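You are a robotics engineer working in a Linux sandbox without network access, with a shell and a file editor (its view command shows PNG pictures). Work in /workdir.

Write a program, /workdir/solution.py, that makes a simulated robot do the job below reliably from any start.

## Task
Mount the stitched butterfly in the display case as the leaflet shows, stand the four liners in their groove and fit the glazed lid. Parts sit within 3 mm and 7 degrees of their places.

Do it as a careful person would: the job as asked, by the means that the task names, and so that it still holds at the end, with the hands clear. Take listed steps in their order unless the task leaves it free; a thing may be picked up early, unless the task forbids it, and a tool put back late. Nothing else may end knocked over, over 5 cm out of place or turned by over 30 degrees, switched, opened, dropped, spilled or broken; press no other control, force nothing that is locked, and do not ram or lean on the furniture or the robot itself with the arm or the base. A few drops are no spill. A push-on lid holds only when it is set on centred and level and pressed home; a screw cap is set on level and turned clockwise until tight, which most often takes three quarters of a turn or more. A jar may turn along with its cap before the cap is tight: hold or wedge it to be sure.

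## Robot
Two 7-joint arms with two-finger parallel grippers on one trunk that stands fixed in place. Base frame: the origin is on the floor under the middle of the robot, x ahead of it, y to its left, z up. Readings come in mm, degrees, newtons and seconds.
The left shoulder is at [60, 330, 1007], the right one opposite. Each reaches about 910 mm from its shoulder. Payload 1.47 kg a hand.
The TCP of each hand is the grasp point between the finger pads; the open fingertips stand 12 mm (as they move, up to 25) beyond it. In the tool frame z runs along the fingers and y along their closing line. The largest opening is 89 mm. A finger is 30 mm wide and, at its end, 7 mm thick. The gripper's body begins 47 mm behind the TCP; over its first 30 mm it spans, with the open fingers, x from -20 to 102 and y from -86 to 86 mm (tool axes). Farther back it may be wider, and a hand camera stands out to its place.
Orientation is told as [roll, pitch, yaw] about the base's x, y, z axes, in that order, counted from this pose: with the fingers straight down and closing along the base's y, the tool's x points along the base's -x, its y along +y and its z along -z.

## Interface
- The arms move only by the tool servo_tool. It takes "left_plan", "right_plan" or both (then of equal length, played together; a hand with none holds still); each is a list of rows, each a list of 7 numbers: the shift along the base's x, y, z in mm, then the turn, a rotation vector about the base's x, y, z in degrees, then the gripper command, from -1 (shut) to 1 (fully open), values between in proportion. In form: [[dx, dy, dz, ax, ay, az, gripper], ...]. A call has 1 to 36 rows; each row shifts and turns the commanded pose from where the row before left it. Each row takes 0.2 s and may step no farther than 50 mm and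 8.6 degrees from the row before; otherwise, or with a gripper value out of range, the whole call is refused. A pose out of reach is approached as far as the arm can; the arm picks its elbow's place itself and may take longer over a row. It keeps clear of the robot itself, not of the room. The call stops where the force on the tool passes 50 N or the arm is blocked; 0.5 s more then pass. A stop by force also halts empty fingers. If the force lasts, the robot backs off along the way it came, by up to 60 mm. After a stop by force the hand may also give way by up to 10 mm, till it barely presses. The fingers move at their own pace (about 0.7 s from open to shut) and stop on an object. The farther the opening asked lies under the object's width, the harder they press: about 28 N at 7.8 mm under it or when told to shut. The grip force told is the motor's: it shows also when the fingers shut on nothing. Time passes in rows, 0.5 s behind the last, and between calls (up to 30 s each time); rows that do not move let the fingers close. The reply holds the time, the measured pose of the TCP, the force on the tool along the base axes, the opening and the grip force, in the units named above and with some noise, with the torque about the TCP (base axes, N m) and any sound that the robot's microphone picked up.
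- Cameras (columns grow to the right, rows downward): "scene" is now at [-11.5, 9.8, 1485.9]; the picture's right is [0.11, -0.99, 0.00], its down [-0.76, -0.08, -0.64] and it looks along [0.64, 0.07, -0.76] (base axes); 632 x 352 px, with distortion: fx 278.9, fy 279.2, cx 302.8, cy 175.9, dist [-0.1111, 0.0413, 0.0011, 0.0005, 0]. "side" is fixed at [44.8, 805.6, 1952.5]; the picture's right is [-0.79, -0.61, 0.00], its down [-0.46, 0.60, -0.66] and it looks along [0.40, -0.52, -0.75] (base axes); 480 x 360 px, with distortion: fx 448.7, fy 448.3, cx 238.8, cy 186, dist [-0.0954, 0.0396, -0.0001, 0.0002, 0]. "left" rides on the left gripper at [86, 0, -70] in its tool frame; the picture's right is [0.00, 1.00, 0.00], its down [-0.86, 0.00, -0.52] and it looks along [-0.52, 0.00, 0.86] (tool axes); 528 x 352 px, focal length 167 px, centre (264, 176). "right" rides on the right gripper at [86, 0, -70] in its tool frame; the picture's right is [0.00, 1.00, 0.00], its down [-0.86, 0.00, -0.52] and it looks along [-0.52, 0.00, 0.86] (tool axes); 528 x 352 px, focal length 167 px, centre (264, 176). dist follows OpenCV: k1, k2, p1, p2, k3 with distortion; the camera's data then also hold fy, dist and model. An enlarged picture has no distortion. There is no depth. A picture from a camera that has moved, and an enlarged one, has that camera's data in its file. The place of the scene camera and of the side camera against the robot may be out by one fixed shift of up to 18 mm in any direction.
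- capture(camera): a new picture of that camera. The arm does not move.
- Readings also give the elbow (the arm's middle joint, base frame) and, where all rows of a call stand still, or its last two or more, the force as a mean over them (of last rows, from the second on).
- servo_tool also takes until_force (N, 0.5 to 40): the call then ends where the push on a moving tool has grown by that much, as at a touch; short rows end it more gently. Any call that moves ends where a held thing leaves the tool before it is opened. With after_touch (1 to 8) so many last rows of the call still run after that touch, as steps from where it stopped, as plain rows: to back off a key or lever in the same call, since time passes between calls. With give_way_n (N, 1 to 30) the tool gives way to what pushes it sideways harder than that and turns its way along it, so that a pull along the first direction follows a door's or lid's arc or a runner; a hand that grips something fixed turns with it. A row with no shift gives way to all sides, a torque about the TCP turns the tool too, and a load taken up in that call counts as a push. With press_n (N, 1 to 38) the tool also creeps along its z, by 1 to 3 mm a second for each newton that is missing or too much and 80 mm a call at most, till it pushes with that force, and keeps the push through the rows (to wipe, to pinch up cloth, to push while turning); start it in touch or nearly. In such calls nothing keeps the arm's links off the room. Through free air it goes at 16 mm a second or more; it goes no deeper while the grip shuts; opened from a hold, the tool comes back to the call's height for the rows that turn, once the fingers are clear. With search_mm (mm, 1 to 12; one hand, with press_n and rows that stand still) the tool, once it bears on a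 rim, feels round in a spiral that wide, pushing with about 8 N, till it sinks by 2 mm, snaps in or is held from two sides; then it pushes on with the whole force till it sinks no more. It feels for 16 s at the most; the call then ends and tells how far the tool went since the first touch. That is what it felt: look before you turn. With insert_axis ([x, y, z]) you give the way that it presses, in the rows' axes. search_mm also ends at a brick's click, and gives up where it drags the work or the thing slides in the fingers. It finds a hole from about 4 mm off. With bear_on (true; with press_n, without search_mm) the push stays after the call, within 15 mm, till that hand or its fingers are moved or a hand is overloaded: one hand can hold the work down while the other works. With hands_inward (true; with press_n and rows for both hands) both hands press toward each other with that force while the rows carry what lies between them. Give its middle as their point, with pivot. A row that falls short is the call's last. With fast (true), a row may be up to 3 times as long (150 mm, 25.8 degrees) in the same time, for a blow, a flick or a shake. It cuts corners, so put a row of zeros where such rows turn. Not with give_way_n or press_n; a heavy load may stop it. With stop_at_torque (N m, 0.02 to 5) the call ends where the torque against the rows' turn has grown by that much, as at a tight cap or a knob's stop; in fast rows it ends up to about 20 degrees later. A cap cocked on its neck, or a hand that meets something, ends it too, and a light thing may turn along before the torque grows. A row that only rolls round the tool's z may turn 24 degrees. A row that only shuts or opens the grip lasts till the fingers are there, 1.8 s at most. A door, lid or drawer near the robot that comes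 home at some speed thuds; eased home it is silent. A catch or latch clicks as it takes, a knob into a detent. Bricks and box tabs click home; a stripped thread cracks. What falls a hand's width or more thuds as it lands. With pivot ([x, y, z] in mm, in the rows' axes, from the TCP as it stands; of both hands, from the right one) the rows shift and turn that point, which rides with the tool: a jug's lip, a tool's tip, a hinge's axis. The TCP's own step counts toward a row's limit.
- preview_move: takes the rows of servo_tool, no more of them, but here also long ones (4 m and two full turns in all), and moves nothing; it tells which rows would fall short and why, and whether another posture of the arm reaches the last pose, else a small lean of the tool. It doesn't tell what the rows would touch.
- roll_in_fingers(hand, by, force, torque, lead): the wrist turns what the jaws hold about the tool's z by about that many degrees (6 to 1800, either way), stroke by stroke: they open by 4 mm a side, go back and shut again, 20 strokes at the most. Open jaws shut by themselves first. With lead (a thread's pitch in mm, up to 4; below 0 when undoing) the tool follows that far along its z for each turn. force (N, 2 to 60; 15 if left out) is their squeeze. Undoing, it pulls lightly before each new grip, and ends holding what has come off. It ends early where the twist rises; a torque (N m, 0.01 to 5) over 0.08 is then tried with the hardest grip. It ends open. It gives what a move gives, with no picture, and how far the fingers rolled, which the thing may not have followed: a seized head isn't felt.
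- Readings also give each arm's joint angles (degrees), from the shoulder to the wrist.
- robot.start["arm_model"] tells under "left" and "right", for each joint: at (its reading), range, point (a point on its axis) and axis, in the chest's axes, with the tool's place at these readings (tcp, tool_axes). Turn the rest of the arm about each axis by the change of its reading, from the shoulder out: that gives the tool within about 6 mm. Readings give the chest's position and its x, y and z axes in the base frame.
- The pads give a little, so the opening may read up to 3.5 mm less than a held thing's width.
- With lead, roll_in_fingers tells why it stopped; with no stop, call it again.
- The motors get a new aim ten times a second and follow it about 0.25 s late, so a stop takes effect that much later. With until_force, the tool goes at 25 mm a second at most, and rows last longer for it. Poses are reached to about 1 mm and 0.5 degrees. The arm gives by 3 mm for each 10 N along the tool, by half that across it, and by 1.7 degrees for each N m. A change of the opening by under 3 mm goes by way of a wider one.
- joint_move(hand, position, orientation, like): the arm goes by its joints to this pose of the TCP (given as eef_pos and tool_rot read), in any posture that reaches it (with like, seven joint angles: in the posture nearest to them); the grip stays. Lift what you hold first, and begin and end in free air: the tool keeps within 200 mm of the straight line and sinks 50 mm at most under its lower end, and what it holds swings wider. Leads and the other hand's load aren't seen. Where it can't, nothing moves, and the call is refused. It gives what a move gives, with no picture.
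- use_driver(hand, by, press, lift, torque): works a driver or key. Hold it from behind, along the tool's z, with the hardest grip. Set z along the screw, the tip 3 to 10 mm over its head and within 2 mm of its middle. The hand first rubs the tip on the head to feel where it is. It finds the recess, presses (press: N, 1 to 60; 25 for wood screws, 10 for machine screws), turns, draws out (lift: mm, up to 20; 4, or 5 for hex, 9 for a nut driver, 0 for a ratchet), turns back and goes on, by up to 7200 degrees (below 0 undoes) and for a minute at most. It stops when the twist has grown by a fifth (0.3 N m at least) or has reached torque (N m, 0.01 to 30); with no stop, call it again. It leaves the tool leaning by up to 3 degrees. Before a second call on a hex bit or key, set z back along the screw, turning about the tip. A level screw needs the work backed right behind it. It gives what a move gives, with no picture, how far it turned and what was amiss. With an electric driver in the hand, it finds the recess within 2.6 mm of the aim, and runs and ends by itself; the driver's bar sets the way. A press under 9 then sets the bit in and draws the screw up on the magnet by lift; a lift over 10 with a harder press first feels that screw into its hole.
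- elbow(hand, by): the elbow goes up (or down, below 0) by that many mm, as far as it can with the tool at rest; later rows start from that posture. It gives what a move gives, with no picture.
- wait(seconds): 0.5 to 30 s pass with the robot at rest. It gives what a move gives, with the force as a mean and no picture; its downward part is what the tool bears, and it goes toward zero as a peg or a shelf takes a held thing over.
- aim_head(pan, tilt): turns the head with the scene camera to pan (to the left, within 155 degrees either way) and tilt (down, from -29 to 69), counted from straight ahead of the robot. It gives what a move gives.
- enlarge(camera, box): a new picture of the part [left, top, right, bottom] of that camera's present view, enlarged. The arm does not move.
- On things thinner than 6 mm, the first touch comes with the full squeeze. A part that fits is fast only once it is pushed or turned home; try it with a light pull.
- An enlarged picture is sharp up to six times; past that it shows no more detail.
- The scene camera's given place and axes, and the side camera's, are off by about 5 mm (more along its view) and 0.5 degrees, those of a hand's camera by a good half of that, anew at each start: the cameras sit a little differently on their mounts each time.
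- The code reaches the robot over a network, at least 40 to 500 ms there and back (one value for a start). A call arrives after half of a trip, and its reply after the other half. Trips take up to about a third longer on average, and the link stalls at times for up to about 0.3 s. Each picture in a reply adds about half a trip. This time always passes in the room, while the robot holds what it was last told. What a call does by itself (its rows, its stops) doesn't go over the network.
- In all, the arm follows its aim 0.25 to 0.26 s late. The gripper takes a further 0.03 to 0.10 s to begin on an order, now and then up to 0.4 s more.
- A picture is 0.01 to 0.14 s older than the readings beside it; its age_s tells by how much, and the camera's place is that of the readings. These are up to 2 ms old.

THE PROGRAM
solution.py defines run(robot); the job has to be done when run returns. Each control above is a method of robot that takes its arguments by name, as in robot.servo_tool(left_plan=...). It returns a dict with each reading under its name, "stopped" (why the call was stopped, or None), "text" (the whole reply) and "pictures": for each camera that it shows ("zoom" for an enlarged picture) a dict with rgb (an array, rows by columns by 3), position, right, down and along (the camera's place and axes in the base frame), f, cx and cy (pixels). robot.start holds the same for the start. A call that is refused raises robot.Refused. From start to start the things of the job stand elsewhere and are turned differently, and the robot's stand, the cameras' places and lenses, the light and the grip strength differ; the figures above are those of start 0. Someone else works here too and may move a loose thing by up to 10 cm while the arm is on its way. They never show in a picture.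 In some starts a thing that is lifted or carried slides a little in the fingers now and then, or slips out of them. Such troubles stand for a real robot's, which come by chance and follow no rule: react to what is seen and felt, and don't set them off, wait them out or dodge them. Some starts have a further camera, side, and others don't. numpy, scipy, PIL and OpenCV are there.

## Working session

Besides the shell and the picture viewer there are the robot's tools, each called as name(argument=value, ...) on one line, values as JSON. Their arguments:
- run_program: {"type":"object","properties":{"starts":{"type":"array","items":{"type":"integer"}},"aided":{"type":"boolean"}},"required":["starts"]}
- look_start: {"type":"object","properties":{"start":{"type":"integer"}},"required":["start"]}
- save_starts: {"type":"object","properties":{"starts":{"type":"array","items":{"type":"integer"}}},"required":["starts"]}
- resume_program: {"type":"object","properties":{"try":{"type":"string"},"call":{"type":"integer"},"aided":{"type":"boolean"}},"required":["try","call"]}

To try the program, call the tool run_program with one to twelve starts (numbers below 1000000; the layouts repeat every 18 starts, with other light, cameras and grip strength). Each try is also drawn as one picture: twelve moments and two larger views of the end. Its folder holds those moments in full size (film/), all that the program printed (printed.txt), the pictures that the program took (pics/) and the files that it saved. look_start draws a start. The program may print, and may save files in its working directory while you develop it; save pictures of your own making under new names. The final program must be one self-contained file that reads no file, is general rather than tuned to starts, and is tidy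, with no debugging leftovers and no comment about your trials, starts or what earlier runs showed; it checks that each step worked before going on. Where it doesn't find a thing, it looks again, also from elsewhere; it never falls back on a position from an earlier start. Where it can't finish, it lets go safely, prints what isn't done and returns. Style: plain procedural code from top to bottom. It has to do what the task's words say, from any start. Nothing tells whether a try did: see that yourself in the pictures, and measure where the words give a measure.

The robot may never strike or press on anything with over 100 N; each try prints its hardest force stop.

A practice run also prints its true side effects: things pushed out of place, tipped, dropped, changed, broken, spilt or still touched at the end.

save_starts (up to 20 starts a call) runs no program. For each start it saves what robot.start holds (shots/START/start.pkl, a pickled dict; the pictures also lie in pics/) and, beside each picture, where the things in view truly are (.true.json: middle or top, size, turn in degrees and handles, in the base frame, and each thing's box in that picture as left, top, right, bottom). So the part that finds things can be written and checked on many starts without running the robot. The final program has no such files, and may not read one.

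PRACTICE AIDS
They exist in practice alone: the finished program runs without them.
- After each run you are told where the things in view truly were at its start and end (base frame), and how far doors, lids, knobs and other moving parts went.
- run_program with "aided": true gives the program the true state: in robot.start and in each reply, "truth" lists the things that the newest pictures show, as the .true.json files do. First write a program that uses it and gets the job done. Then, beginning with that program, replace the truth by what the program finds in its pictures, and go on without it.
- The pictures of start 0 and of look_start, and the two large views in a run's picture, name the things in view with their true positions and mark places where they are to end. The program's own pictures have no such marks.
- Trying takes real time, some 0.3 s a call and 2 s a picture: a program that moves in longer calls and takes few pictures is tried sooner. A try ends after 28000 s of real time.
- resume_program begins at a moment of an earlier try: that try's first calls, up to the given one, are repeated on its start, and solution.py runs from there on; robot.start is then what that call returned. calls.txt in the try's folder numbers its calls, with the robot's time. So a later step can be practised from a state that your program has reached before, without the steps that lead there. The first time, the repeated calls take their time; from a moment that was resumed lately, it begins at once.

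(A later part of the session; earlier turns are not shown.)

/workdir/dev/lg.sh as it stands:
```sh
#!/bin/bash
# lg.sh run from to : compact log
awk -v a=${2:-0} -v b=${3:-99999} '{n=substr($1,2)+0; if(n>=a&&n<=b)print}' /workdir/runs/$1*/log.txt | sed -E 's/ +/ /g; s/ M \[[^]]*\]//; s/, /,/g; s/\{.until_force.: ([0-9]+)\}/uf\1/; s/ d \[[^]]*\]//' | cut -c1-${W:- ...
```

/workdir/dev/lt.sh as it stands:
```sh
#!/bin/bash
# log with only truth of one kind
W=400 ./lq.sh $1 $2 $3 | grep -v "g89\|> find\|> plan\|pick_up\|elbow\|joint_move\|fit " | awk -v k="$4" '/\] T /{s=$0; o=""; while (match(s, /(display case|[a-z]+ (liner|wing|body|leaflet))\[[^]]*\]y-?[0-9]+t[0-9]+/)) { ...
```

run_program(starts=[396,397,398,399,400,401,402,403])

```text
start 396: the program ran to its end; ended at 1030 s after 663 calls; force stops 0; side effects: none; picture: runs/033_start396/film.png
truly, at the start (base frame, mm): display case middle [782.0, 17.0, 756.0], turned -92.0 degrees; hind wing middle [571.0, 218.0, 755.0], turned -106.0 degrees; fore wing middle [664.0, 208.0, 759.0], turned -106.0 degrees; hind wing middle [607.0, 346.0, 755.0], turned -106.0 degrees; fore wing middle [692.0, 306.0, 759.0], turned -106.0 degrees; butterfly body middle [751.0, 273.0, 745.0], turned 165.0 degrees; long liner middle [663.0, 25.0, 763.0], turned -90.0 degrees; long liner middle [627.0, 25.0, 763.0], turned -90.0 degrees; short liner middle [591.0, 24.0, 763.0], turned -90.0 degrees; short liner middle [555.0, 24.0, 763.0], turned -90.0 degrees; glazed lid middle [633.0, -229.0, 754.0], turned -155.0 degrees; wing board middle [634.0, 269.0, 747.0], turned -106.0 degrees; liner block middle [609.0, 25.0, 747.0], turned -90.0 degrees
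truly, at the end (base frame, mm): display case middle [783.0, 16.0, 756.0], turned -92.0 degrees; hind wing middle [764.0, 41.0, 755.0], turned -92.0 degrees; fore wing middle [808.0, 51.0, 759.0], turned -92.0 degrees; hind wing middle [762.0, -8.0, 755.0], turned -92.0 degrees; fore wing middle [805.0, -22.0, 759.0], turned -93.0 degrees; butterfly body middle [780.0, 16.0, 763.0], turned -92.0 degrees; long liner middle [850.0, 13.0, 763.0], turned -92.0 degrees; long liner middle [717.0, 18.0, 763.0], turned -92.0 degrees; short liner middle [786.0, 97.0, 763.0], turned -2.0 degrees; short liner middle [780.0, -66.0, 763.0], turned -2.0 degrees; glazed lid middle [785.0, 16.0, 786.0], turned -92.0 degrees; wing board middle [634.0, 269.0, 747.0], turned -106.0 degrees
truly, parts that move: top drawer unit drawer slides from 0 (shut) to 455 (open) mm: 0 at the start, 0 to 0 on the way, 0 at the end
calls 663 real 1216 sim 1029.9 mounted 10

start 397: the program ran to its end; ended at 753 s after 481 calls; force stops 0; side effects: none; picture: runs/033_start397/film.png
truly, at the start (base frame, mm): display case middle [737.0, -51.0, 756.0], turned -89.0 degrees; hind wing middle [540.0, 151.0, 755.0], turned -94.0 degrees; fore wing middle [633.0, 160.0, 759.0], turned -94.0 degrees; hind wing middle [548.0, 283.0, 755.0], turned -94.0 degrees; fore wing middle [639.0, 262.0, 759.0], turned -94.0 degrees; butterfly body middle [547.0, 217.0, 763.0], turned -94.0 degrees; long liner middle [613.0, -69.0, 763.0], turned -90.0 degrees; long liner middle [577.0, -69.0, 763.0], turned -90.0 degrees; short liner middle [541.0, -69.0, 763.0], turned -90.0 degrees; short liner middle [505.0, -69.0, 763.0], turned -90.0 degrees; glazed lid middle [617.0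, -308.0, 754.0], turned 100.0 degrees; wing board middle [590.0, 214.0, 747.0], turned -94.0 degrees; liner block middle [559.0, -69.0, 747.0], turned -90.0 degrees
truly, at the end (base frame, mm): display case middle [735.0, -53.0, 756.0], turned -89.0 degrees; hind wing middle [715.0, -29.0, 755.0], turned -89.0 degrees; fore wing middle [757.0, -16.0, 759.0], turned -89.0 degrees; hind wing middle [715.0, -78.0, 755.0], turned -89.0 degrees; fore wing middle [759.0, -89.0, 759.0], turned -88.0 degrees; butterfly body middle [731.0, -54.0, 763.0], turned -89.0 degrees; long liner middle [801.0, -52.0, 763.0], turned -89.0 degrees; long liner middle [668.0, -54.0, 763.0], turned -89.0 degrees; short liner middle [733.0, 29.0, 763.0], turned 1.0 degrees; short liner middle [736.0, -135.0, 763.0], turned 1.0 degrees; glazed lid middle [735.0, -53.0, 786.0], turned 91.0 degrees; wing board middle [590.0, 214.0, 747.0], turned -94.0 degrees
calls 481 real 893 sim 752.6 mounted 10

start 398: the program ran to its end; ended at 745 s after 454 calls; force stops 0; side effects: none; picture: runs/033_start398/film.png
truly, at the start (base frame, mm): display case middle [676.0, -83.0, 756.0], turned -91.0 degrees; hind wing middle [662.0, 185.0, 750.0], turned 25.0 degrees; fore wing middle [563.0, 115.0, 759.0], turned -92.0 degrees; hind wing middle [475.0, 235.0, 755.0], turned -92.0 degrees; fore wing middle [566.0, 217.0, 759.0], turned -92.0 degrees; butterfly body middle [657.0, 99.0, 757.0], turned 146.0 degrees; long liner middle [562.0, -85.0, 763.0], turned -90.0 degrees; long liner middle [526.0, -85.0, 763.0], turned -90.0 degrees; short liner middle [490.0, -85.0, 763.0], turned -90.0 degrees; short liner middle [454.0, -85.0, 763.0], turned -90.0 degrees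; glazed lid middle [576.0, -390.0, 754.0], turned -93.0 degrees; wing board middle [519.0, 167.0, 747.0], turned -92.0 degrees; liner block middle [508.0, -85.0, 747.0], turned -90.0 degrees
truly, at the end (base frame, mm): display case middle [673.0, -84.0, 756.0], turned -91.0 degrees; hind wing middle [654.0, -59.0, 755.0], turned -92.0 degrees; fore wing middle [698.0, -48.0, 759.0], turned -91.0 degrees; hind wing middle [653.0, -108.0, 755.0], turned -91.0 degrees; fore wing middle [696.0, -121.0, 759.0], turned -91.0 degrees; butterfly body middle [670.0, -84.0, 763.0], turned -91.0 degrees; long liner middle [740.0, -86.0, 763.0], turned -91.0 degrees; long liner middle [606.0, -82.0, 763.0], turned -91.0 degrees; short liner middle [675.0, -3.0, 763.0], turned -1.0 degrees; short liner middle [671.0, -166.0, 763.0], turned -2.0 degrees; glazed lid middle [674.0, -84.0, 786.0], turned -91.0 degrees; wing board middle [519.0, 168.0, 747.0], turned -92.0 degrees; lint roller middle [710.0, 410.0, 766.0], turned -85.0 degrees
calls 454 real 835 sim 744.7 mounted 10

start 399: the program ran to its end; ended at 772 s after 485 calls; force stops 0; side effects: none; picture: runs/033_start399/film.png
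truly, at the start (base frame, mm): display case middle [731.0, -27.0, 756.0], turned -90.0 degrees; hind wing middle [538.0, 122.0, 755.0], turned -83.0 degrees; fore wing middle [628.0, 148.0, 759.0], turned -83.0 degrees; hind wing middle [523.0, 254.0, 755.0], turned -83.0 degrees; fore wing middle [616.0, 249.0, 759.0], turned -83.0 degrees; butterfly body middle [534.0, 188.0, 763.0], turned -83.0 degrees; long liner middle [608.0, -50.0, 763.0], turned -97.0 degrees; long liner middle [572.0, -46.0, 763.0], turned -97.0 degrees; short liner middle [536.0, -41.0, 763.0], turned -97.0 degrees; short liner middle [501.0, -36.0, 763.0], turned -97.0 degrees; glazed lid middle [599.0, -339.0, 754.0], turned -109.0 degrees; liner block middle [554.0, -43.0, 747.0], turned -97.0 degrees; wing board middle [576.0, 193.0, 747.0], turned -83.0 degrees
truly, at the end (base frame, mm): display case middle [728.0, -30.0, 756.0], turned -90.0 degrees; hind wing middle [708.0, -5.0, 755.0], turned -90.0 degrees; fore wing middle [751.0, 7.0, 759.0], turned -90.0 degrees; hind wing middle [708.0, -54.0, 755.0], turned -90.0 degrees; fore wing middle [751.0, -67.0, 759.0], turned -90.0 degrees; butterfly body middle [725.0, -30.0, 763.0], turned -90.0 degrees; long liner middle [795.0, -30.0, 763.0], turned -90.0 degrees; long liner middle [661.0, -30.0, 763.0], turned -90.0 degrees; short liner middle [727.0, 52.0, 763.0], turned 0.0 degrees; short liner middle [727.0, -111.0, 763.0], turned 0.0 degrees; glazed lid middle [728.0, -29.0, 786.0], turned -90.0 degrees; wing board middle [576.0, 192.0, 747.0], turned -84.0 degrees
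calls 485 real 848 sim 772.0 mounted 10

start 400: the program ran to its end; ended at 710 s after 501 calls; force stops 0; side effects: none; picture: runs/033_start400/film.png
truly, at the start (base frame, mm): display case middle [672.0, -53.0, 756.0], turned -88.0 degrees; hind wing middle [491.0, 133.0, 755.0], turned -95.0 degrees; fore wing middle [656.0, 137.0, 753.0], turned 168.0 degrees; hind wing middle [503.0, 265.0, 755.0], turned -95.0 degrees; fore wing middle [593.0, 242.0, 759.0], turned -95.0 degrees; butterfly body middle [500.0, 199.0, 763.0], turned -95.0 degrees; long liner middle [562.0, -35.0, 763.0], turned -90.0 degrees; long liner middle [526.0, -35.0, 763.0], turned -90.0 degrees; short liner middle [490.0, -35.0, 763.0], turned -90.0 degrees; short liner middle [454.0, -35.0, 763.0], turned -90.0 degrees; glazed lid middle [562.0, -374.0, 754.0], turned -97.0 degrees; liner block middle [508.0, -35.0, 747.0], turned -90.0 degrees; wing board middle [543.0, 195.0, 747.0], turned -95.0 degrees
truly, at the end (base frame, mm): display case middle [672.0, -63.0, 756.0], turned -88.0 degrees; hind wing middle [651.0, -40.0, 755.0], turned -88.0 degrees; fore wing middle [694.0, -26.0, 759.0], turned -87.0 degrees; hind wing middle [654.0, -89.0, 755.0], turned -88.0 degrees; fore wing middle [697.0, -99.0, 759.0], turned -88.0 degrees; butterfly body middle [669.0, -63.0, 763.0], turned -88.0 degrees; long liner middle [739.0, -61.0, 763.0], turned -88.0 degrees; long liner middle [606.0, -66.0, 763.0], turned -87.0 degrees; short liner middle [669.0, 18.0, 763.0], turned 3.0 degrees; short liner middle [676.0, -145.0, 763.0], turned 2.0 degrees; glazed lid middle [673.0, -63.0, 786.0], turned -87.0 degrees; wing board middle [542.0, 195.0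, 747.0], turned -95.0 degrees; lint roller middle [710.0, 460.0, 766.0], turned -85.0 degrees
calls 501 real 811 sim 709.7 mounted 10

start 401: the program ran to its end; ended at 653 s after 496 calls; force stops 0; side effects: none; picture: runs/033_start401/film.png
truly, at the start (base frame, mm): display case middle [623.0, -95.0, 756.0], turned -90.0 degrees; hind wing middle [416.0, 78.0, 755.0], turned -88.0 degrees; fore wing middle [507.0, 96.0, 759.0], turned -88.0 degrees; hind wing middle [412.0, 210.0, 755.0], turned -88.0 degrees; fore wing middle [504.0, 198.0, 759.0], turned -88.0 degrees; butterfly body middle [417.0, 144.0, 763.0], turned -88.0 degrees; long liner middle [511.0, -79.0, 763.0], turned -92.0 degrees; long liner middle [475.0, -78.0, 763.0], turned -92.0 degrees; short liner middle [439.0, -77.0, 763.0], turned -92.0 degrees; short liner middle [403.0, -76.0, 763.0], turned -92.0 degrees; glazed lid middle [476.0, -320.0, 754.0], turned -17.0 degrees; wing board middle [460.0, 146.0, 747.0], turned -88.0 degrees; liner block middle [457.0, -78.0, 747.0], turned -92.0 degrees; linen square middle [793.0, -523.0, 753.0]; butterfly leaflet middle [830.0, -85.0, 873.0], turned -90.0 degrees; wool pressing mat middle [790.0, -520.0, 746.0], turned -90.0 degrees
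truly, at the end (base frame, mm): display case middle [623.0, -104.0, 756.0], turned -90.0 degrees; hind wing middle [603.0, -80.0, 755.0], turned -90.0 degrees; fore wing middle [646.0, -68.0, 759.0], turned -90.0 degrees; hind wing middle [603.0, -129.0, 755.0], turned -90.0 degrees; fore wing middle [646.0, -141.0, 759.0], turned -90.0 degrees; butterfly body middle [620.0, -104.0, 763.0], turned -90.0 degrees; long liner middle [690.0, -104.0, 763.0], turned -90.0 degrees; long liner middle [556.0, -104.0, 763.0], turned -90.0 degrees; short liner middle [622.0, -23.0, 763.0], turned 0.0 degrees; short liner middle [623.0, -186.0, 763.0], turned 0.0 degrees; glazed lid middle [623.0, -104.0, 786.0], turned -90.0 degrees; lint roller middle [660.0, 410.0, 766.0], turned -85.0 degrees; wing board middle [460.0, 146.0, 747.0], turned -88.0 degrees
calls 496 real 785 sim 652.9 mounted 10

start 402: the program ran to its end; ended at 826 s after 529 calls; force stops 0; side effects: none; picture: runs/033_start402/film.png
truly, at the start (base frame, mm): display case middle [637.0, 65.0, 756.0], turned -90.0 degrees; hind wing middle [432.0, 220.0, 755.0], turned -86.0 degrees; fore wing middle [614.0, 254.0, 753.0], turned 91.0 degrees; hind wing middle [421.0, 352.0, 755.0], turned -86.0 degrees; fore wing middle [514.0, 344.0, 759.0], turned -86.0 degrees; butterfly body middle [430.0, 286.0, 763.0], turned -86.0 degrees; long liner middle [527.0, 39.0, 763.0], turned -90.0 degrees; long liner middle [491.0, 39.0, 763.0], turned -90.0 degrees; short liner middle [455.0, 39.0, 763.0], turned -90.0 degrees; short liner middle [419.0, 40.0, 763.0], turned -90.0 degrees; glazed lid middle [490.0, -260.0, 754.0], turned -41.0 degrees; liner block middle [473.0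, 39.0, 747.0], turned -90.0 degrees; wing board middle [473.0, 289.0, 747.0], turned -86.0 degrees
truly, at the end (base frame, mm): display case middle [635.0, 65.0, 756.0], turned -90.0 degrees; hind wing middle [615.0, 89.0, 755.0], turned -89.0 degrees; fore wing middle [658.0, 101.0, 759.0], turned -89.0 degrees; hind wing middle [616.0, 40.0, 755.0], turned -90.0 degrees; fore wing middle [659.0, 28.0, 759.0], turned -90.0 degrees; butterfly body middle [632.0, 65.0, 763.0], turned -90.0 degrees; long liner middle [702.0, 65.0, 763.0], turned -89.0 degrees; long liner middle [568.0, 64.0, 763.0], turned -89.0 degrees; short liner middle [634.0, 147.0, 763.0], turned 1.0 degrees; short liner middle [635.0, -17.0, 763.0], turned 0.0 degrees; glazed lid middle [635.0, 65.0, 786.0], turned -90.0 degrees; wing board middle [473.0, 291.0, 747.0], turned -86.0 degrees; lint roller middle [660.0, 560.0, 766.0], turned -85.0 degrees
calls 529 real 933 sim 825.9 mounted 10

start 403: the program ran to its end; ended at 902 s after 598 calls; force stops 0; side effects: none; picture: runs/033_start403/film.png
truly, at the start (base frame, mm): display case middle [631.0, 4.0, 756.0], turned -94.0 degrees; hind wing middle [441.0, 174.0, 755.0], turned -81.0 degrees; fore wing middle [619.0, 234.0, 753.0], turned -148.0 degrees; hind wing middle [421.0, 304.0, 755.0], turned -81.0 degrees; fore wing middle [515.0, 304.0, 759.0], turned -81.0 degrees; butterfly body middle [435.0, 240.0, 763.0], turned -81.0 degrees; long liner middle [512.0, 15.0, 763.0], turned -90.0 degrees; long liner middle [476.0, 15.0, 763.0], turned -90.0 degrees; short liner middle [440.0, 15.0, 763.0], turned -90.0 degrees; short liner middle [404.0, 15.0, 763.0], turned -90.0 degrees; glazed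 lid middle [507.0, -248.0, 754.0], turned 104.0 degrees; wing board middle [477.0, 246.0, 747.0], turned -81.0 degrees; liner block middle [458.0, 15.0, 747.0], turned -90.0 degrees; embroidery hoop middle [704.0, 288.0, 744.0], turned -20.0 degrees; lint roller middle [660.0, 510.0, 766.0], turned -85.0 degrees
truly, at the end (base frame, mm): display case middle [632.0, 0.0, 756.0], turned -94.0 degrees; hind wing middle [614.0, 26.0, 755.0], turned -94.0 degrees; fore wing middle [658.0, 35.0, 759.0], turned -94.0 degrees; hind wing middle [611.0, -22.0, 755.0], turned -94.0 degrees; fore wing middle [653.0, -38.0, 759.0], turned -94.0 degrees; butterfly body middle [629.0, 1.0, 763.0], turned -95.0 degrees; long liner middle [699.0, -4.0, 763.0], turned -94.0 degrees; long liner middle [566.0, 5.0, 763.0], turned -94.0 degrees; short liner middle [638.0, 82.0, 763.0], turned -4.0 degrees; short liner middle [627.0, -81.0, 763.0], turned -4.0 degrees; glazed lid middle [633.0, 1.0, 786.0], turned 86.0 degrees; wing board middle [477.0, 246.0, 747.0], turned -81.0 degrees; lint roller middle [660.0, 510.0, 766.0], turned -85.0 degrees
calls 598 real 1114 sim 901.7 mounted 10
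```

```bash
cd /workdir/dev; ls; ls ../runs/033_start396 | head -20; cat lq.sh; for s in 396 400 401 402 403; do echo == $s; W=140 ./lq.sh 033_start$s 0 2000 | grep -iE "> (mount|set_down|hand_over|sweep|take_out|goes_home|plan_pick|fetch_case)" | tr '\n' ';' | cut -c1-1200; echo; done
```

```text
E0.pkl
E1.pkl
E2.pkl
E3.pkl
__pycache__
base.py
bodycases.pkl
build.py
cal006.npy
debug.py
dropper.py
drops.py
e1.py
e10.py
e11.py
e12.py
e13.py
e2.py
e3.py
e4.py
e5.py
e6.py
e7.py
e8.py
e9.py
ed.py
edge_strength.txt
layouts.pkl
lg.sh
lib.py
lo.sh
lq.sh
ls.sh
lt.sh
mont.py
mount006.npy
o0.txt
o1.txt
p1.py
p2.py
p3.py
p4.py
p5.py
p6.py
p7.py
p8.py
r1.py
t1.py
t10.py
t11.py
t12.py
t13.py
t14.py
t2.py
t20.py
t21.py
t22.py
t3.py
t30.py
t31.py
t32.py
t33.py
t4.py
t5.py
t6.py
t7.py
t8.py
t9.py
tools.py
trace.txt
v1.py
v10.py
v11.py
v12.py
v13.py
v14.py
v15.py
v16.py
v17.py
v18.py
v19.py
v2.py
v20.py
v3.py
v4.py
v5.py
v6.py
v7.py
v8.py
v9.py
wings.pkl
calls.txt
film
film.png
log.txt
look005.pkl
look007.pkl
look013.pkl
look015.pkl
look017.pkl
look019.pkl
look021.pkl
look023.pkl
look025.pkl
look033.pkl
look035.pkl
look043.pkl
look045.pkl
look053.pkl
look058.pkl
look061.pkl
#!/bin/bash
W=${W:-230} /workdir/dev/lg.sh $1 $2 $3 | sed -E 's/ J \[[^]]*\]//; s/stopped in row [0-9]+ \((left|right) hand\): //' | grep -v "fit .*share 0.[0-4]"
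== 396
[104] > mount left hind wing;[128] > mount right hind wing;[151] > mount left fore wing;[176] > mount right fore wing;[200] > mount body;[200] > plan_pick body;[209] > hand_over body left (18.8,-3.3,18.9|84.9,87.9) (0.0,-0.0,-8.7|0.0,180.0) 8;[221] > hand_over body right (0.0,-0.2,-8.3|0.0,180.0) (0.0,0.0,48.3|0.0,0.0) 10;[312] > set_down body left (0.0,-0.5,-48.2|0.0,0.0);[326] > plan_pick body;[367] > plan_pick body;[375] > hand_over body left (-21.3,0.0,2.0|90.0,90.0) (0.0,0.0,48.3|0.0,0.0) 10;[437] > mount far liner;[469] > mount near liner;[499] > mount left liner;[508] > set_down left liner right (0.0,1.0,-53.1|90.0,0.0);[517] > plan_pick left liner;[545] > mount right liner;[597] > mount lid;

== 400
[97] > mount left hind wing;[125] > mount right hind wing;[151] > mount left fore wing;[177] > mount right fore wing;[200] > mount body;[298] > mount far liner;[330] > mount near liner;[360] > mount left liner;[392] > mount right liner;[446] > mount lid;

== 401
[99] > mount left hind wing;[122] > mount right hind wing;[146] > mount left fore wing;[174] > mount right fore wing;[201] > mount body;[289] > mount far liner;[321] > mount near liner;[350] > mount left liner;[381] > mount right liner;[438] > mount lid;

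== 402
[99] > mount left hind wing;[129] > mount right hind wing;[158] > mount left fore wing;[188] > mount right fore wing;[213] > mount body;[310] > mount far liner;[344] > mount near liner;[374] > mount left liner;[407] > mount right liner;[462] > mount lid;

== 403
[99] > mount left hind wing;[126] > mount right hind wing;[197] > set_down right hind wing left (-1.7,-5.2,-35.6|-8.5,0.0);[215] > plan_pick right hind wing;[239] > mount left fore wing;[264] > mount right fore wing;[292] > mount body;[393] > mount far liner;[426] > mount near liner;[456] > mount left liner;[488] > mount right liner;[543] > mount lid;
```

View /workdir/runs/033_start396/film.png

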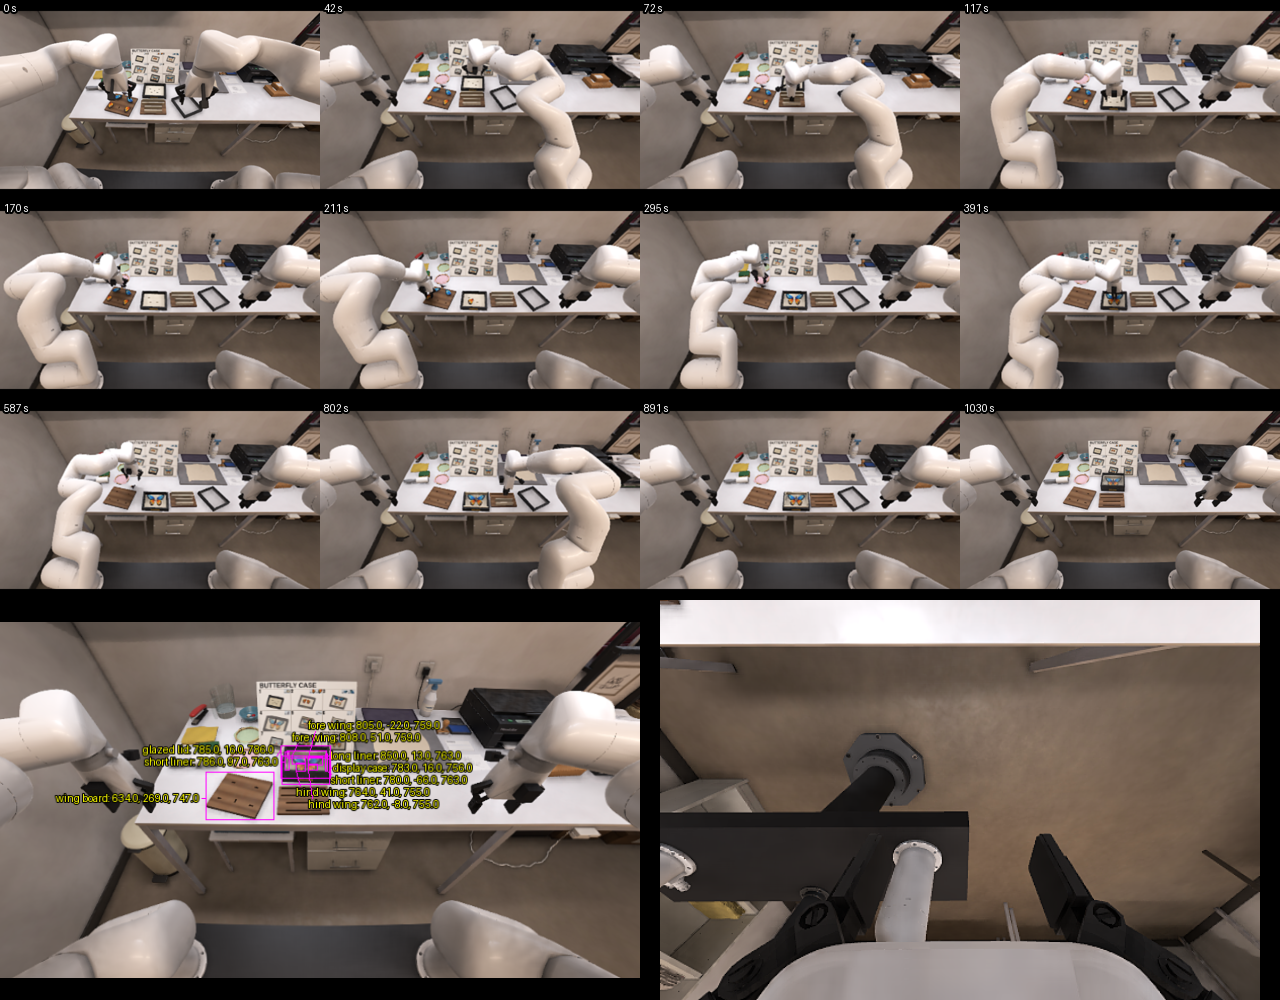

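```bash
cd /workdir/dev; W=190 ./lt.sh 033_start403 126 200 "hind wing" | cut -c1-210 | head -130
```

```text
[126] < is_seated True [-0.03 0.09 0.53 -0.02 -0.06 -0.17]
[126] > mount right hind wing
[126] > take_hold right hind wing left (0.9,5.2,35.8|8.5,0.0) 35 True
[127] . l 11 [-148.1 283.8 -11.6] g48 (426.2,303.8,802.5|-72.0,0.5) F [0.4,0.3,-0.1] w 47.6 0.0
[129] . l 3 [ 2.5 -0.4 -4.6] g48 (430.0,303.3,796.8|-72.1,0.3) F [0.5,-0.4,-0.2] w 47.6 0.1
[130] . l 3 [-1.3 0.1 1.1] g48 (428.8,304.3,798.0|-72.5,0.1) F [0.2,0.9,-1.0] w 47.6 0.1
[131] . l 6 [ -0.1 -0.9 -16.1] g48 uf5 (429.2,302.6,781.7|-72.0,0.1) F [0.9,0.3,0.0] w 47.6 0.1
[132] . l 3 [0. 0. 0.] g26 (429.2,302.6,781.7|-72.0,0.1) F [-0.2,-0.3,0.3] w 35.2 19.3
[132] < take_hold True 
[133] . l 5 [ 0. 0. 14.] g26 (430.2,303.0,795.5|-72.0,0.1) F [-0.4,0.1,0.4] w 35.2 19.1
[134] . l 1 [0. 0. 0.] g26 (430.1,303.1,795.3|-72.0,0.1) F [-0.7,0.9,-0.5] w 35.2 19.8
[134] > insert right hind wing left (-1.7,-5.2,-35.6|-8.5,0.0)
[134] > hover right hind wing left (-1.7,-5.2,-35.6|-8.5,0.0) (24.8,-18.8,14.0|0.0,0.0)
[135] . l 23 [ 144.1 -333.3 20.3] g26 (574.6,-29.0,817.0|-85.0,0.1) F [-0.3,0.1,-0.2] w 35.2 20.2
[136] . l 1 [0. 0. 0.] g26 (574.6,-29.1,816.9|-85.0,0.1) F [0.2,-0.2,-0.7] w 35.2 19.4
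[139] . l 6 [ -0.7 3.4 -21.4] g26 (574.0,-25.6,793.9|-85.1,11.0) F [0.4,-0.2,-0.2] w 35.2 19.2
[141] . l 1 [0. 0. 0.] g26 (574.1,-25.5,794.0|-85.1,11.0) F [-0.2,-0.3,0.3] w 35.2 19.6
[143] < hover (-3.9,-5.3,-33.5|-8.7,10.7) [ -3.9 -5.27 -33.48 -0.01 10.73 -8.66]
[144] . l 3 [-0.1 0.3 -4.5] g26 (573.5,-26.1,789.7|-85.1,10.5) F [0.0,-0.6,-0.4] w 35.2 19.1
[145] . l 3 [ 0.5 0.9 -0.2] g26 (573.4,-24.7,789.8|-84.6,10.5) F [-0.6,-0.1,0.6] w 35.2 19.3
[146] . l 3 [ 0.6 -0.5 -0.3] g26 (574.2,-24.7,789.5|-85.1,11.0) F [0.4,0.8,0.1] w 35.2 18.8
[147] . l 10 [ 0. 0. -14.] g26 uf20 (575.7,-25.7,783.1|-85.2,11.1) F [1.0,-0.8,1.4] w 35.2 19.2
[148] . l 5 [0. 0. 0.] g26 {'press_n': 12,'search_mm': 2} (574.4,-26.7,782.4|-88.2,11.1) F [-4.3,-1.4,9.5] w 35.2 24.2
[149] . l 1 [ 0. 0. 13.1] g26 (574.5,-23.5,789.1|-88.7,11.1) F [-0.6,0.4,0.7] w 35.2 24.3
[149] > hover right hind wing left (-3.9,-5.3,-33.5|-8.7,10.7) (24.8,-18.8,14.0|0.0,0.0)
[150] . l 3 [-0.5 -1.7 24.4] g26 (574.5,-24.4,814.4|-85.1,10.7) F [0.0,0.2,0.5] w 35.2 23.8
[151] . l 1 [0. 0. 0.] g26 (574.7,-24.3,814.5|-85.1,10.7) F [0.1,-0.9,-0.6] w 35.2 23.7
[154] . l 2 [ -1.4 1.3 -19.6] g26 (572.0,-24.1,795.7|-86.3,11.5) F [0.1,-0.2,0.2] w 35.2 23.9
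[155] . l 1 [0. 0. 0.] g26 (572.1,-23.9,795.7|-86.3,11.5) F [0.3,-0.1,1.0] w 35.2 23.4
[157] < hover (-4.4,-5.9,-32.8|-8.8,11.8) [ -4.37 -5.93 -32.79 -2.34 11.57 -8.73]
[158] . l 3 [ 1. 1.1 -6.6] g26 (573.3,-22.8,788.2|-86.4,12.0) F [-0.6,-0.3,0.4] w 35.2 23.6
[159] . l 3 [-0.2 0. 0.9] g26 (573.4,-22.7,789.3|-86.8,11.5) F [0.1,0.2,-0.5] w 35.2 23.8
[160] . l 3 [-0.3 -0.1 -0.2] g26 (573.5,-22.8,788.1|-86.4,12.0) F [0.7,0.1,-0.6] w 35.2 23.9
[161] . l 3 [-0.4 0. 1. ] g26 (572.4,-22.6,789.3|-86.4,12.0) F [-0.3,-0.2,-0.6] w 35.2 23.9
[162] . l 3 [ 0.7 -0.2 -0.2] g26 (572.9,-23.0,789.1|-86.8,11.3) F [-0.2,-0.5,-0.3] w 35.2 23.3
[163] . l 3 [0.2 0.2 0. ] g26 (573.9,-22.8,788.7|-86.4,12.0) F [0.1,0.3,0.0] w 35.2 23.4
[164] . l 10 [ 0. 0. -13.6] g26 uf20 (575.0,-24.0,785.4|-86.4,12.1) F [-5.2,3.2,15.2] w 35.2 24.0
[165] . l 5 [0. 0. 0.] g26 {'press_n': 12,'search_mm': 3} (573.7,-22.9,783.0|-86.4,11.4) F [3.2,-1.9,7.0] w 35.2 24.2
[166] . l 1 [ 0. 0. 12.1] g26 (569.9,-21.7,787.8|-86.8,11.3) F [1.0,-0.1,-0.4] w 35.2 24.2
[166] > hover right hind wing left (-4.4,-5.9,-32.8|-8.8,11.8) (24.8,-18.8,14.0|0.0,0.0)
[167] . l 3 [ 3.2 -1.1 25.3] g26 (573.4,-22.6,812.7|-86.5,11.6) F [0.3,1.3,-0.6] w 35.2 24.0
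[168] . l 1 [0. 0. 0.] g26 (573.5,-22.8,813.1|-86.5,11.6) F [0.3,0.3,0.7] w 35.2 23.9
[171] . l 2 [ -2.1 1.3 -18.3] g26 (570.8,-20.4,795.4|-85.8,12.5) F [0.0,-0.7,0.1] w 35.2 23.5
[172] . l 1 [0. 0. 0.] g26 (570.8,-20.6,795.4|-85.8,12.5) F [0.0,0.8,0.1] w 35.2 24.1
[174] < hover (-4.5,-6.0,-32.3|-8.9,12.1) [ -4.51 -5.98 -32.33 -3.03 11.7 -8.84]
[175] . l 3 [ 0.5 -0.6 -6.6] g26 (572.0,-21.9,787.8|-85.8,12.0) F [-0.1,-0.2,-0.3] w 35.2 24.1
[176] . l 3 [-0.7 0.7 1. ] g26 (571.0,-20.7,788.9|-85.8,12.0) F [0.1,0.5,-0.5] w 35.2 23.6
[177] . l 3 [ 0.3 -0.5 -0.1] g26 (571.0,-21.9,788.9|-86.3,12.0) F [0.2,-0.3,-0.2] w 35.2 24.1
[178] . l 3 [ 0.3 0.7 -0.1] g26 (571.9,-20.9,788.9|-85.8,12.0) F [-0.4,0.3,0.5] w 35.2 24.3
[179] . l 3 [-0.6 -0.3 -0.1] g26 (571.0,-20.8,788.7|-85.8,12.0) F [-0.7,-0.2,0.4] w 35.2 24.1
[180] . l 3 [ 0.3 -0.4 0.1] g26 (571.3,-21.7,788.7|-85.8,12.5) F [0.1,-0.5,0.3] w 35.2 24.1
[181] . l 10 [ 0. 0. -13.9] g26 uf20 (572.1,-22.2,785.1|-85.9,12.7) F [-5.1,3.4,14.9] w 35.2 23.9
[182] . l 5 [0. 0. 0.] g26 {'press_n': 12,'search_mm': 4} (567.2,-22.1,783.4|-87.3,12.8) F [-1.2,-4.2,10.8] w 35.2 23.6
[183] . l 1 [ 0. 0. 11.4] g26 (565.1,-16.2,785.2|-86.7,12.6) F [0.5,-0.7,0.9] w 35.2 23.8
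[183] > hover right hind wing left (-4.5,-6.0,-32.3|-8.9,12.1) (24.8,-18.8,14.0|0.0,0.0)
[184] . l 3 [ 6.2 -5. 27.6] g26 (571.3,-22.5,813.3|-86.2,11.8) F [-0.4,0.3,-0.5] w 35.2 23.8
[185] . l 1 [0. 0. 0.] g26 (571.2,-22.3,813.1|-86.2,11.8) F [-0.8,0.9,-0.7] w 35.2 23.6
[188] . l 2 [ -5.8 5.5 -18.3] g26 (565.9,-16.2,794.6|-88.2,12.3) F [0.5,1.7,-0.2] w 35.2 24.3
[189] . l 1 [0. 0. 0.] g26 (566.1,-16.4,794.9|-88.1,12.3) F [0.0,-0.9,-0.1] w 35.2 23.6
[191] < hover (-4.5,-6.5,-32.4|-9.0,12.3) [ -4.52 -6.46 -32.43 -3.36 11.87 -8.94]
[192] . l 3 [-0.5 -0.4 -6. ] g26 (565.0,-16.5,789.8|-88.6,12.3) F [0.0,-0.6,-0.6] w 35.2 23.3
[193] . l 3 [ 0.6 -0.3 -0.9] g26 (565.6,-16.6,788.6|-88.6,12.3) F [0.2,0.4,0.2] w 35.2 23.2
[194] . l 10 [ 0. 0. -13.7] g26 uf20 (566.6,-17.2,784.7|-88.6,12.3) F [0.0,-0.4,0.3] w 35.2 23.0 TOUCH
[195] . l 5 [0. 0. 0.] g26 {'press_n': 12,'search_mm': 5} (562.5,-13.1,783.3|-88.6,12.6) F [-0.4,0.3,11.0] w 35.2 23.7
[196] . l 1 [ 0. 0. 11.6] g26 (560.1,-10.6,787.7|-88.6,12.5) F [-0.2,0.1,-0.3] w 35.2 24.1
[196] < insert False 
[197] . l 2 [ 0. 0. 20.] g26 (560.2,-11.0,807.8|-88.6,12.5) F [0.2,0.9,0.4] w 35.2 23.7
[197] > set_down right hind wing left (-1.7,-5.2,-35.6|-8.5,0.0)
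[198] . l 1 [0. 0. 0.] g26 (560.2,-10.9,807.4|-88.6,12.5) F [0.3,0.1,0.2] w 35.2 23.7
[199] . l 7 [0. 0. 0.] g26 (559.6,-10.1,807.0|-88.6,0.3) F [-0.4,-0.4,0.4] w 35.2 23.3
[200] . l 20 [-130.6 314.5 18.7] g26 (429.5,304.6,825.8|-72.0,0.6) F [0.2,-1.0,1.0] w 35.2 23.5
```

```bash
cd /workdir/dev; W=170 ./lq.sh 033_start396 228 330 | cut -c1-170 | grep -v "enlarge\|capture" | head -130
```

```text
[228] . l 3 [ 0.1 -5.3 0.6] g19 (615.4,49.4,920.4|-89.5,90.0) F [-0.1,0.0,-0.1] w 18.2 0.1
[229] . l 3 [-0.1 -1. -0.3] g19 (615.1,47.8,919.5|-90.0,90.0) F [0.3,0.9,0.9] w 18.2 0.0
[230] . l 7 [ 0.2 -23.4 0.6] g19 uf5 (615.6,24.2,920.3|-89.9,90.0) F [-1.0,-0.8,0.2] w 18.2 0.1
[231] . l 3 [0. 0. 0.] g1 (615.8,24.3,920.3|-89.9,90.0) F [1.0,0.1,-0.3] w 8.3 28.3
[232] . r 3 [0. 0. 0.] g18 (615.0,-32.2,920.1|-89.8,90.0) F [0.1,-0.8,-0.4] w 18.4 0.3
[233] . r 9 [ 0.3 -100. 0. ] g18 (615.5,-84.6,920.1|-90.0,90.1) F [-0.3,-0.5,0.0] w 18.4 0.0 right hand out of reach,approached as far as 
[233] < hand_over (0.0,-0.5,-48.2|0.0,0.0) 
[234] . joint_move [-22.0,-31.4,1.6,137.1,0.7,74.2,-20.9] (359.4,-439.4,1019.5|-89.8,0.2) t 352.6
[235] . l 13 [0. 0. 0.] g1 (615.9,24.3,920.3|-89.7,0.5) F [-0.2,-0.4,-0.1] w 8.3 27.9
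[235] < pick_up [left,(0.0,-0.5,-48.2|0.0,0.0)] 
[235] > insert body left (0.0,-0.5,-48.2|0.0,0.0)
[235] > gauge body left (0.0,-0.5,-48.2|0.0,0.0) (0.0,-13.0,14.0|0.0,0.0)
[235] > hover body left (0.0,-0.5,-48.2|0.0,0.0) (0.0,-13.0,14.0|0.0,0.0)
[236] . l 7 [-29.5 -16.7 -92. ] g1 (586.5,7.5,828.0|-92.1,0.2) F [0.3,-0.5,0.2] w 8.3 27.8
[237] . l 1 [0. 0. 0.] g1 (586.3,7.6,827.8|-92.1,0.2) F [-0.1,-0.1,0.0] w 8.3 28.0
[238] fit case [238] (599.1,6.6,740.1|-92.0,0.0) share 0.97
[239] . l 2 [ 0.4 -0.6 -17.5] g1 (586.8,7.2,810.5|-92.1,0.2) F [-0.2,0.0,-0.3] w 8.3 28.1
[240] . l 1 [0. 0. 0.] g1 (586.9,7.2,810.6|-92.1,0.2) F [0.3,0.3,-0.5] w 8.3 27.9
[241] fit case [241] (599.1,6.7,740.1|-92.0,0.0) share 0.93
[241] < hover (-0.0,-0.5,-48.2|0.0,0.0) [ -0. -0.5 -48.17 0. -0. 0. ]
[242] . l 10 [ 0. 0. -20.] g1 uf8 (587.4,6.9,809.2|-92.1,0.2) F [-0.9,0.6,1.1] w 8.3 27.8 TOUCH
[243] . l 1 [0. 0. 0.] g1 (587.5,6.9,809.2|-92.1,0.3) F [-0.5,1.4,1.5] w 8.3 28.0
[244] fit case [244] (599.0,6.6,740.1|-92.0,0.0) share 0.93
[245] . l 1 [0. 0. 3.] g1 (586.8,7.1,812.1|-92.1,0.2) F [0.1,0.3,-0.3] w 8.3 27.6
[245] < gauge (-0.0,-0.5,-55.1|0.0,0.3) [ -0.02 -0.48 -55.1 0.2 0.2 0. ]
[246] . l 4 [12.9 -0.3 -0.9] g1 (599.1,6.8,810.6|-92.1,0.2) F [0.9,0.1,0.2] w 8.3 28.6
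[247] . l 3 [ 0.6 -0. 0.6] g1 (599.1,6.8,811.9|-92.1,0.2) F [-0.4,-0.5,0.8] w 8.3 28.0
[248] . l 3 [ 0.6 -0. -0.7] g1 (600.9,6.7,810.6|-91.6,0.7) F [0.0,1.1,-0.2] w 8.3 27.8
[249] . l 3 [-1.2 0.1 0.6] g1 (599.1,6.7,811.3|-92.1,0.3) F [0.0,0.3,-1.0] w 8.3 27.7
[250] . l 3 [ 0.6 0.1 -0.1] g1 (599.1,6.8,811.3|-92.1,0.2) F [0.5,0.1,0.0] w 8.3 28.3
[251] . l 3 [ 0.6 -0. -0.1] g1 (600.1,6.7,811.4|-92.1,0.2) F [-0.3,-0.5,-0.9] w 8.3 27.6
[252] . l 7 [ 0. 0. -9.7] g1 uf20 (601.3,5.9,808.9|-92.2,0.4) F [-3.0,1.8,10.1] w 8.3 27.8
[253] . l 5 [0. 0. 0.] g1 {'press_n': 12,'search_mm': 2} (600.2,6.1,809.0|-92.1,0.9) F [2.6,-0.1,7.3] w 8.3 27.9
[254] . l 1 [0. 0. 8.2] g1 (597.6,6.1,811.4|-92.1,0.7) F [0.5,-0.3,-0.4] w 8.3 27.9
[254] > gauge body left (-0.0,-0.5,-55.1|0.0,0.3) (0.0,-13.0,14.0|0.0,0.0)
[254] > hover body left (-0.0,-0.5,-55.1|0.0,0.3) (0.0,-13.0,14.0|0.0,0.0)
[255] . l 5 [-10.9 1.1 23.8] g1 (585.9,7.7,835.3|-92.0,0.4) F [0.2,-0.2,-0.4] w 8.3 28.3
[256] . l 1 [0. 0. 0.] g1 (585.9,7.7,835.3|-92.0,0.4) F [0.8,-0.7,0.1] w 8.3 27.7
[257] fit case [257] (597.9,6.3,740.1|-92.0,0.0) share 0.99
[258] . l 2 [ -0.3 -0.8 -18.1] g1 (585.3,7.2,817.0|-92.0,0.6) F [-0.7,-0.7,-0.3] w 8.3 28.3
[259] . l 1 [0. 0. 0.] g1 (585.4,7.2,817.2|-92.0,0.6) F [-0.4,0.5,0.5] w 8.3 28.6
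[260] fit case [260] (597.8,6.4,740.1|-92.0,0.0) share 0.93
[260] < hover (-0.0,-0.5,-55.1|0.0,0.3) [ -0.02 -0.48 -55.1 0.2 0.2 0. ]
[261] . l 10 [ 0. 0. -20.] g1 uf8 (585.8,7.1,808.8|-92.0,0.6) F [-0.5,0.7,2.4] w 8.3 27.8 TOUCH
[262] . l 1 [0. 0. 0.] g1 (586.0,7.1,808.8|-92.0,0.6) F [0.4,0.1,1.4] w 8.3 27.9
[263] fit case [263] (597.8,6.3,740.1|-92.0,0.0) share 0.91
[263] fit case [263] (587.0,6.7,740.1|-92.0,0.0) share 0.57
[263] fit case [263] (597.5,-3.2,740.1|-92.0,0.0) share 0.58
[263] fit case [263] (598.1,15.7,740.1|-92.0,0.0) share 0.56
[264] . l 1 [0. 0. 3.] g1 (585.6,7.2,811.6|-92.0,0.6) F [0.0,0.3,1.0] w 8.3 27.8
[264] < gauge (-0.0,-0.5,-54.7|-0.0,0.6) [ -0.02 -0.48 -54.71 0.5 0.4 -0. ]
[265] . l 4 [13.2 -0.6 -0.8] g1 (599.0,7.0,811.0|-92.0,0.6) F [-0.5,-0.7,-0.3] w 8.3 27.8
[266] . l 3 [-0.2 -0.4 -0.2] g1 (598.7,5.9,811.3|-92.0,0.6) F [-0.8,-0.1,0.4] w 8.3 28.2
[267] . l 3 [ 0.1 0.7 -0.5] g1 (598.8,7.2,810.3|-92.0,0.6) F [-0.1,0.0,0.0] w 8.3 27.7
[268] . l 3 [-0. -0.6 0.5] g1 (598.7,5.9,810.2|-92.0,0.6) F [0.0,0.9,0.3] w 8.3 28.0
[269] . l 3 [0.1 0.7 0.6] g1 (598.7,7.1,811.3|-92.0,1.0) F [-0.4,0.2,0.0] w 8.3 28.1
[270] . l 3 [ 0.1 -0.5 -0.5] g1 (598.8,7.0,811.2|-92.0,0.6) F [-0.5,-0.9,0.5] w 8.3 27.8
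[271] . l 7 [ 0. 0. -9.9] g1 uf20 (600.2,6.1,808.4|-92.1,0.7) F [-3.2,2.0,11.1] w 8.3 27.8
[272] . l 5 [0. 0. 0.] g1 {'press_n': 12,'search_mm': 3} (597.0,4.6,808.9|-92.5,0.8) F [0.3,-2.5,6.8] w 8.3 28.0
[273] . l 1 [0. 0. 7.9] g1 (595.8,7.8,810.8|-92.0,0.4) F [0.1,0.3,0.9] w 8.3 27.9
[273] > gauge body left (-0.0,-0.5,-54.7|-0.0,0.6) (0.0,-13.0,14.0|0.0,0.0)
[273] > hover body left (-0.0,-0.5,-54.7|-0.0,0.6) (0.0,-13.0,14.0|0.0,0.0)
[274] . l 5 [-10. -0.7 24. ] g1 (585.6,7.8,834.6|-92.1,0.6) F [-1.3,-0.5,0.7] w 8.3 28.1
[275] . l 1 [0. 0. 0.] g1 (585.5,7.8,834.4|-92.1,0.6) F [-0.2,-0.6,0.0] w 8.3 28.2
[276] fit case [276] (593.8,3.5,740.1|-91.8,0.0) share 0.95
[277] . l 2 [ -3.7 -3.5 -17.6] g1 (582.3,5.0,817.2|-91.6,0.6) F [-0.2,0.1,-0.2] w 8.3 28.0
[278] . l 1 [0. 0. 0.] g1 (582.3,5.0,817.3|-91.6,0.6) F [-0.7,0.7,0.8] w 8.3 28.1
[279] fit case [279] (593.7,3.8,740.1|-91.7,0.0) share 0.90
[279] fit case [279] (583.0,4.1,740.1|-91.7,0.0) share 0.54
[279] fit case [279] (593.5,-5.8,740.1|-91.7,0.0) share 0.56
[279] fit case [279] (594.0,13.0,740.1|-91.7,0.0) share 0.57
[279] < hover (-0.0,-0.5,-54.7|-0.0,0.6) [ -0.02 -0.48 -54.71 0.5 0.4 -0. ]
[280] . l 10 [ 0. 0. -20.] g1 uf8 (582.7,4.3,808.9|-91.6,0.8) F [0.3,1.3,0.4] w 8.3 28.1 TOUCH
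[281] . l 1 [0. 0. 0.] g1 (582.7,4.2,808.8|-91.6,0.8) F [0.0,-0.2,1.1] w 8.3 28.1
[282] fit case [282] (593.7,3.6,740.1|-91.8,0.0) share 0.90
[282] fit case [282] (582.6,3.9,740.1|-91.8,0.0) share 0.55
[282] fit case [282] (593.4,-5.9,740.1|-91.7,0.0) share 0.54
[282] fit case [282] (594.0,13.1,740.1|-91.8,0.0) share 0.56
[283] . l 1 [0. 0. 3.] g1 (582.1,4.4,811.2|-91.6,0.8) F [0.0,0.2,-0.7] w 8.3 27.5
[283] < gauge (-0.0,-0.5,-54.7|-0.0,0.8) [ -0.02 -0.48 -54.71 0.7 0.3 -0. ]
[284] . l 4 [12.7 -0.5 -0.4] g1 (594.3,4.4,810.8|-91.6,0.8) F [0.3,1.0,-0.2] w 8.3 28.3
[285] . l 3 [ 0.5 -0.5 -0. ] g1 (595.3,2.9,811.0|-91.6,0.8) F [-0.4,0.0,-0.2] w 8.3 28.3
[286] . l 3 [-0.5 1. -0.2] g1 (594.4,4.2,811.0|-92.1,0.8) F [-0.5,0.3,0.2] w 8.3 27.7
[287] . l 3 [ 0.4 -0.3 -0.2] g1 (595.3,4.1,810.9|-91.6,0.8) F [-0.3,-0.2,-0.1] w 8.3 27.8
[288] . l 3 [-0.5 -0.2 -0.1] g1 (595.3,4.1,811.0|-91.6,0.8) F [1.4,0.1,-0.1] w 8.3 27.3
[289] . l 3 [-0.5 -0.2 -0.2] g1 (594.4,3.0,810.8|-92.1,0.8) F [-0.5,0.0,-0.5] w 8.3 28.6
[290] . l 7 [ 0. 0. -9.5] g1 uf20 (595.3,2.5,808.6|-92.2,0.9) F [-2.0,0.6,11.6] w 8.3 27.9
[291] . l 5 [0. 0. 0.] g1 {'press_n': 12,'search_mm': 4} (595.5,2.8,808.7|-92.3,1.1) F [0.0,-2.7,7.5] w 8.3 28.2
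[292] . l 1 [0. 0. 8.1] g1 (594.3,6.7,810.7|-92.3,0.8) F [0.6,-0.3,0.5] w 8.3 27.4
[292] > gauge body left (-0.0,-0.5,-54.7|-0.0,0.8) (0.0,-13.0,14.0|0.0,0.0)
[292] > hover body left (-0.0,-0.5,-54.7|-0.0,0.8) (0.0,-13.0,14.0|0.0,0.0)
[293] . l 5 [-12.4 -2.4 24.1] g1 (582.5,4.4,835.0|-91.3,0.7) F [-0.8,-0.4,-1.2] w 8.3 27.8
[294] . l 1 [0. 0. 0.] g1 (582.7,4.3,835.2|-91.3,0.7) F [0.0,0.6,0.2] w 8.3 27.7
[295] fit case [295] (592.2,1.4,740.1|-92.0,0.0) share 0.93
[296] . l 2 [ -2.3 -2.3 -18.4] g1 (579.9,1.3,816.6|-92.1,1.1) F [0.4,0.5,0.7] w 8.3 27.3
[297] . l 1 [0. 0. 0.] g1 (580.0,1.4,816.8|-92.1,1.1) F [-1.1,-0.1,0.1] w 8.3 27.6
[298] fit case [298] (592.2,1.2,740.1|-92.0,0.0) share 0.90
[298] fit case [298] (581.4,1.5,740.1|-92.0,0.0) share 0.54
[298] fit case [298] (591.9,-8.3,740.1|-92.0,0.0) share 0.56
[298] fit case [298] (592.5,10.7,740.1|-92.0,0.0) share 0.57
[298] < hover (-0.0,-0.5,-54.7|-0.0,0.8) [ -0.02 -0.48 -54.71 0.7 0.3 -0. ]
[299] . l 10 [ 0. 0. -20.] g1 uf8 (580.7,1.3,808.6|-92.1,1.1) F [-0.7,-0.2,1.1] w 8.3 27.4 TOUCH
[300] . l 1 [0. 0. 0.] g1 (580.8,1.3,808.6|-92.1,1.1) F [1.2,0.7,0.3] w 8.3 28.5
[301] fit case [301] (592.0,1.1,740.1|-92.0,0.0) share 0.88
[301] fit case [301] (580.9,1.5,740.1|-92.0,0.0) share 0.56
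[301] fit case [301] (591.6,-8.3,740.1|-92.0,0.0) share 0.54
[301] fit case [301] (592.3,10.7,740.1|-92.0,0.0) share 0.57
[302] . l 1 [0. 0. 3.] g1 (580.5,1.3,810.8|-92.1,1.1) F [-0.2,-0.8,0.4] w 8.3 27.9
[302] < gauge (-0.0,-0.5,-54.5|-0.0,1.1) [ -0.02 -0.48 -54.52 1. 0.4 -0. ]
[303] . l 4 [12.9 0.1 -0.2] g1 (593.6,2.1,811.3|-92.1,1.1) F [-0.1,0.0,-0.1] w 8.3 27.6
[304] . l 3 [-0.2 -0.7 -0.7] g1 (593.5,1.0,810.4|-92.1,1.1) F [-0.1,0.2,-1.1] w 8.3 28.3
[305] . l 3 [-0.1 0.4 0.2] g1 (593.4,2.2,810.6|-92.1,1.1) F [0.9,-0.3,0.4] w 8.3 27.9
[306] . l 3 [ 0. -0.8 -0. ] g1 (593.3,1.1,810.3|-91.6,1.1) F [0.1,0.2,0.2] w 8.3 28.2
[307] . l 3 [0.1 0.3 0.3] g1 (593.5,1.0,811.4|-92.1,1.1) F [0.8,-0.2,-0.8] w 8.3 27.7
[308] . l 3 [-0.1 0.4 -0.8] g1 (593.7,1.9,810.5|-92.1,1.1) F [0.3,-0.7,0.0] w 8.3 28.1
[309] . l 7 [ 0. 0. -9.4] g1 uf20 (594.0,1.3,808.2|-92.2,1.2) F [-3.0,2.8,9.7] w 8.3 27.6
[310] . l 5 [0. 0. 0.] g1 {'press_n': 12,'search_mm': 5} (591.3,-4.0,808.7|-91.9,0.5) F [3.1,-0.6,8.2] w 8.3 27.9
[311] . l 1 [0. 0. 7.9] g1 (586.7,-2.7,809.6|-91.9,0.9) F [0.0,-0.3,0.3] w 8.3 27.9
[311] < insert False 
[312] . l 2 [ 0. 0. 20.] g1 (587.2,-3.7,830.0|-91.9,0.9) F [-0.3,0.3,0.2] w 8.3 27.9
[312] > set_down body left (0.0,-0.5,-48.2|0.0,0.0)
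[313] . l 1 [0. 0. 0.] g1 (587.2,-3.6,829.6|-91.9,0.9) F [0.6,-0.2,0.4] w 8.3 28.2
[314] . l 2 [0. 0. 0.] g1 (587.1,-2.9,829.7|-91.9,0.2) F [-0.8,0.7,0.3] w 8.3 28.2
[315] . l 19 [167.3 274.5 8.6] g1 (753.4,270.1,837.6|-91.9,0.1) F [-0.9,0.0,-0.5] w 8.3 27.7
[316] . l 13 [ 0. 0. -52.] g1 uf4 (753.4,270.2,808.5|-91.9,0.1) F [0.1,-0.5,1.0] w 8.3 28.5 TOUCH
[317] . l 3 [0. 0. 0.] g16 (753.5,270.2,808.5|-91.9,0.1) F [-0.1,0.2,0.3] w 16.2 0.0
[318] . l 6 [-0.1 0. 45. ] g16 (754.0,270.4,853.7|-91.9,0.1) F [0.1,-0.3,-0.5] w 16.2 0.0
[318] > find_large case left [597.62 8.24 740.1 ]
[319] . l 10 [-242.3 -270.2 64. ] g89 (510.6,0.9,916.1|-90.1,18.1) F [-1.0,0.4,-0.6] w 88.7 0.1
[320] fit case [320] (590.5,-3.6,740.1|-92.1,0.0) share 0.95
```

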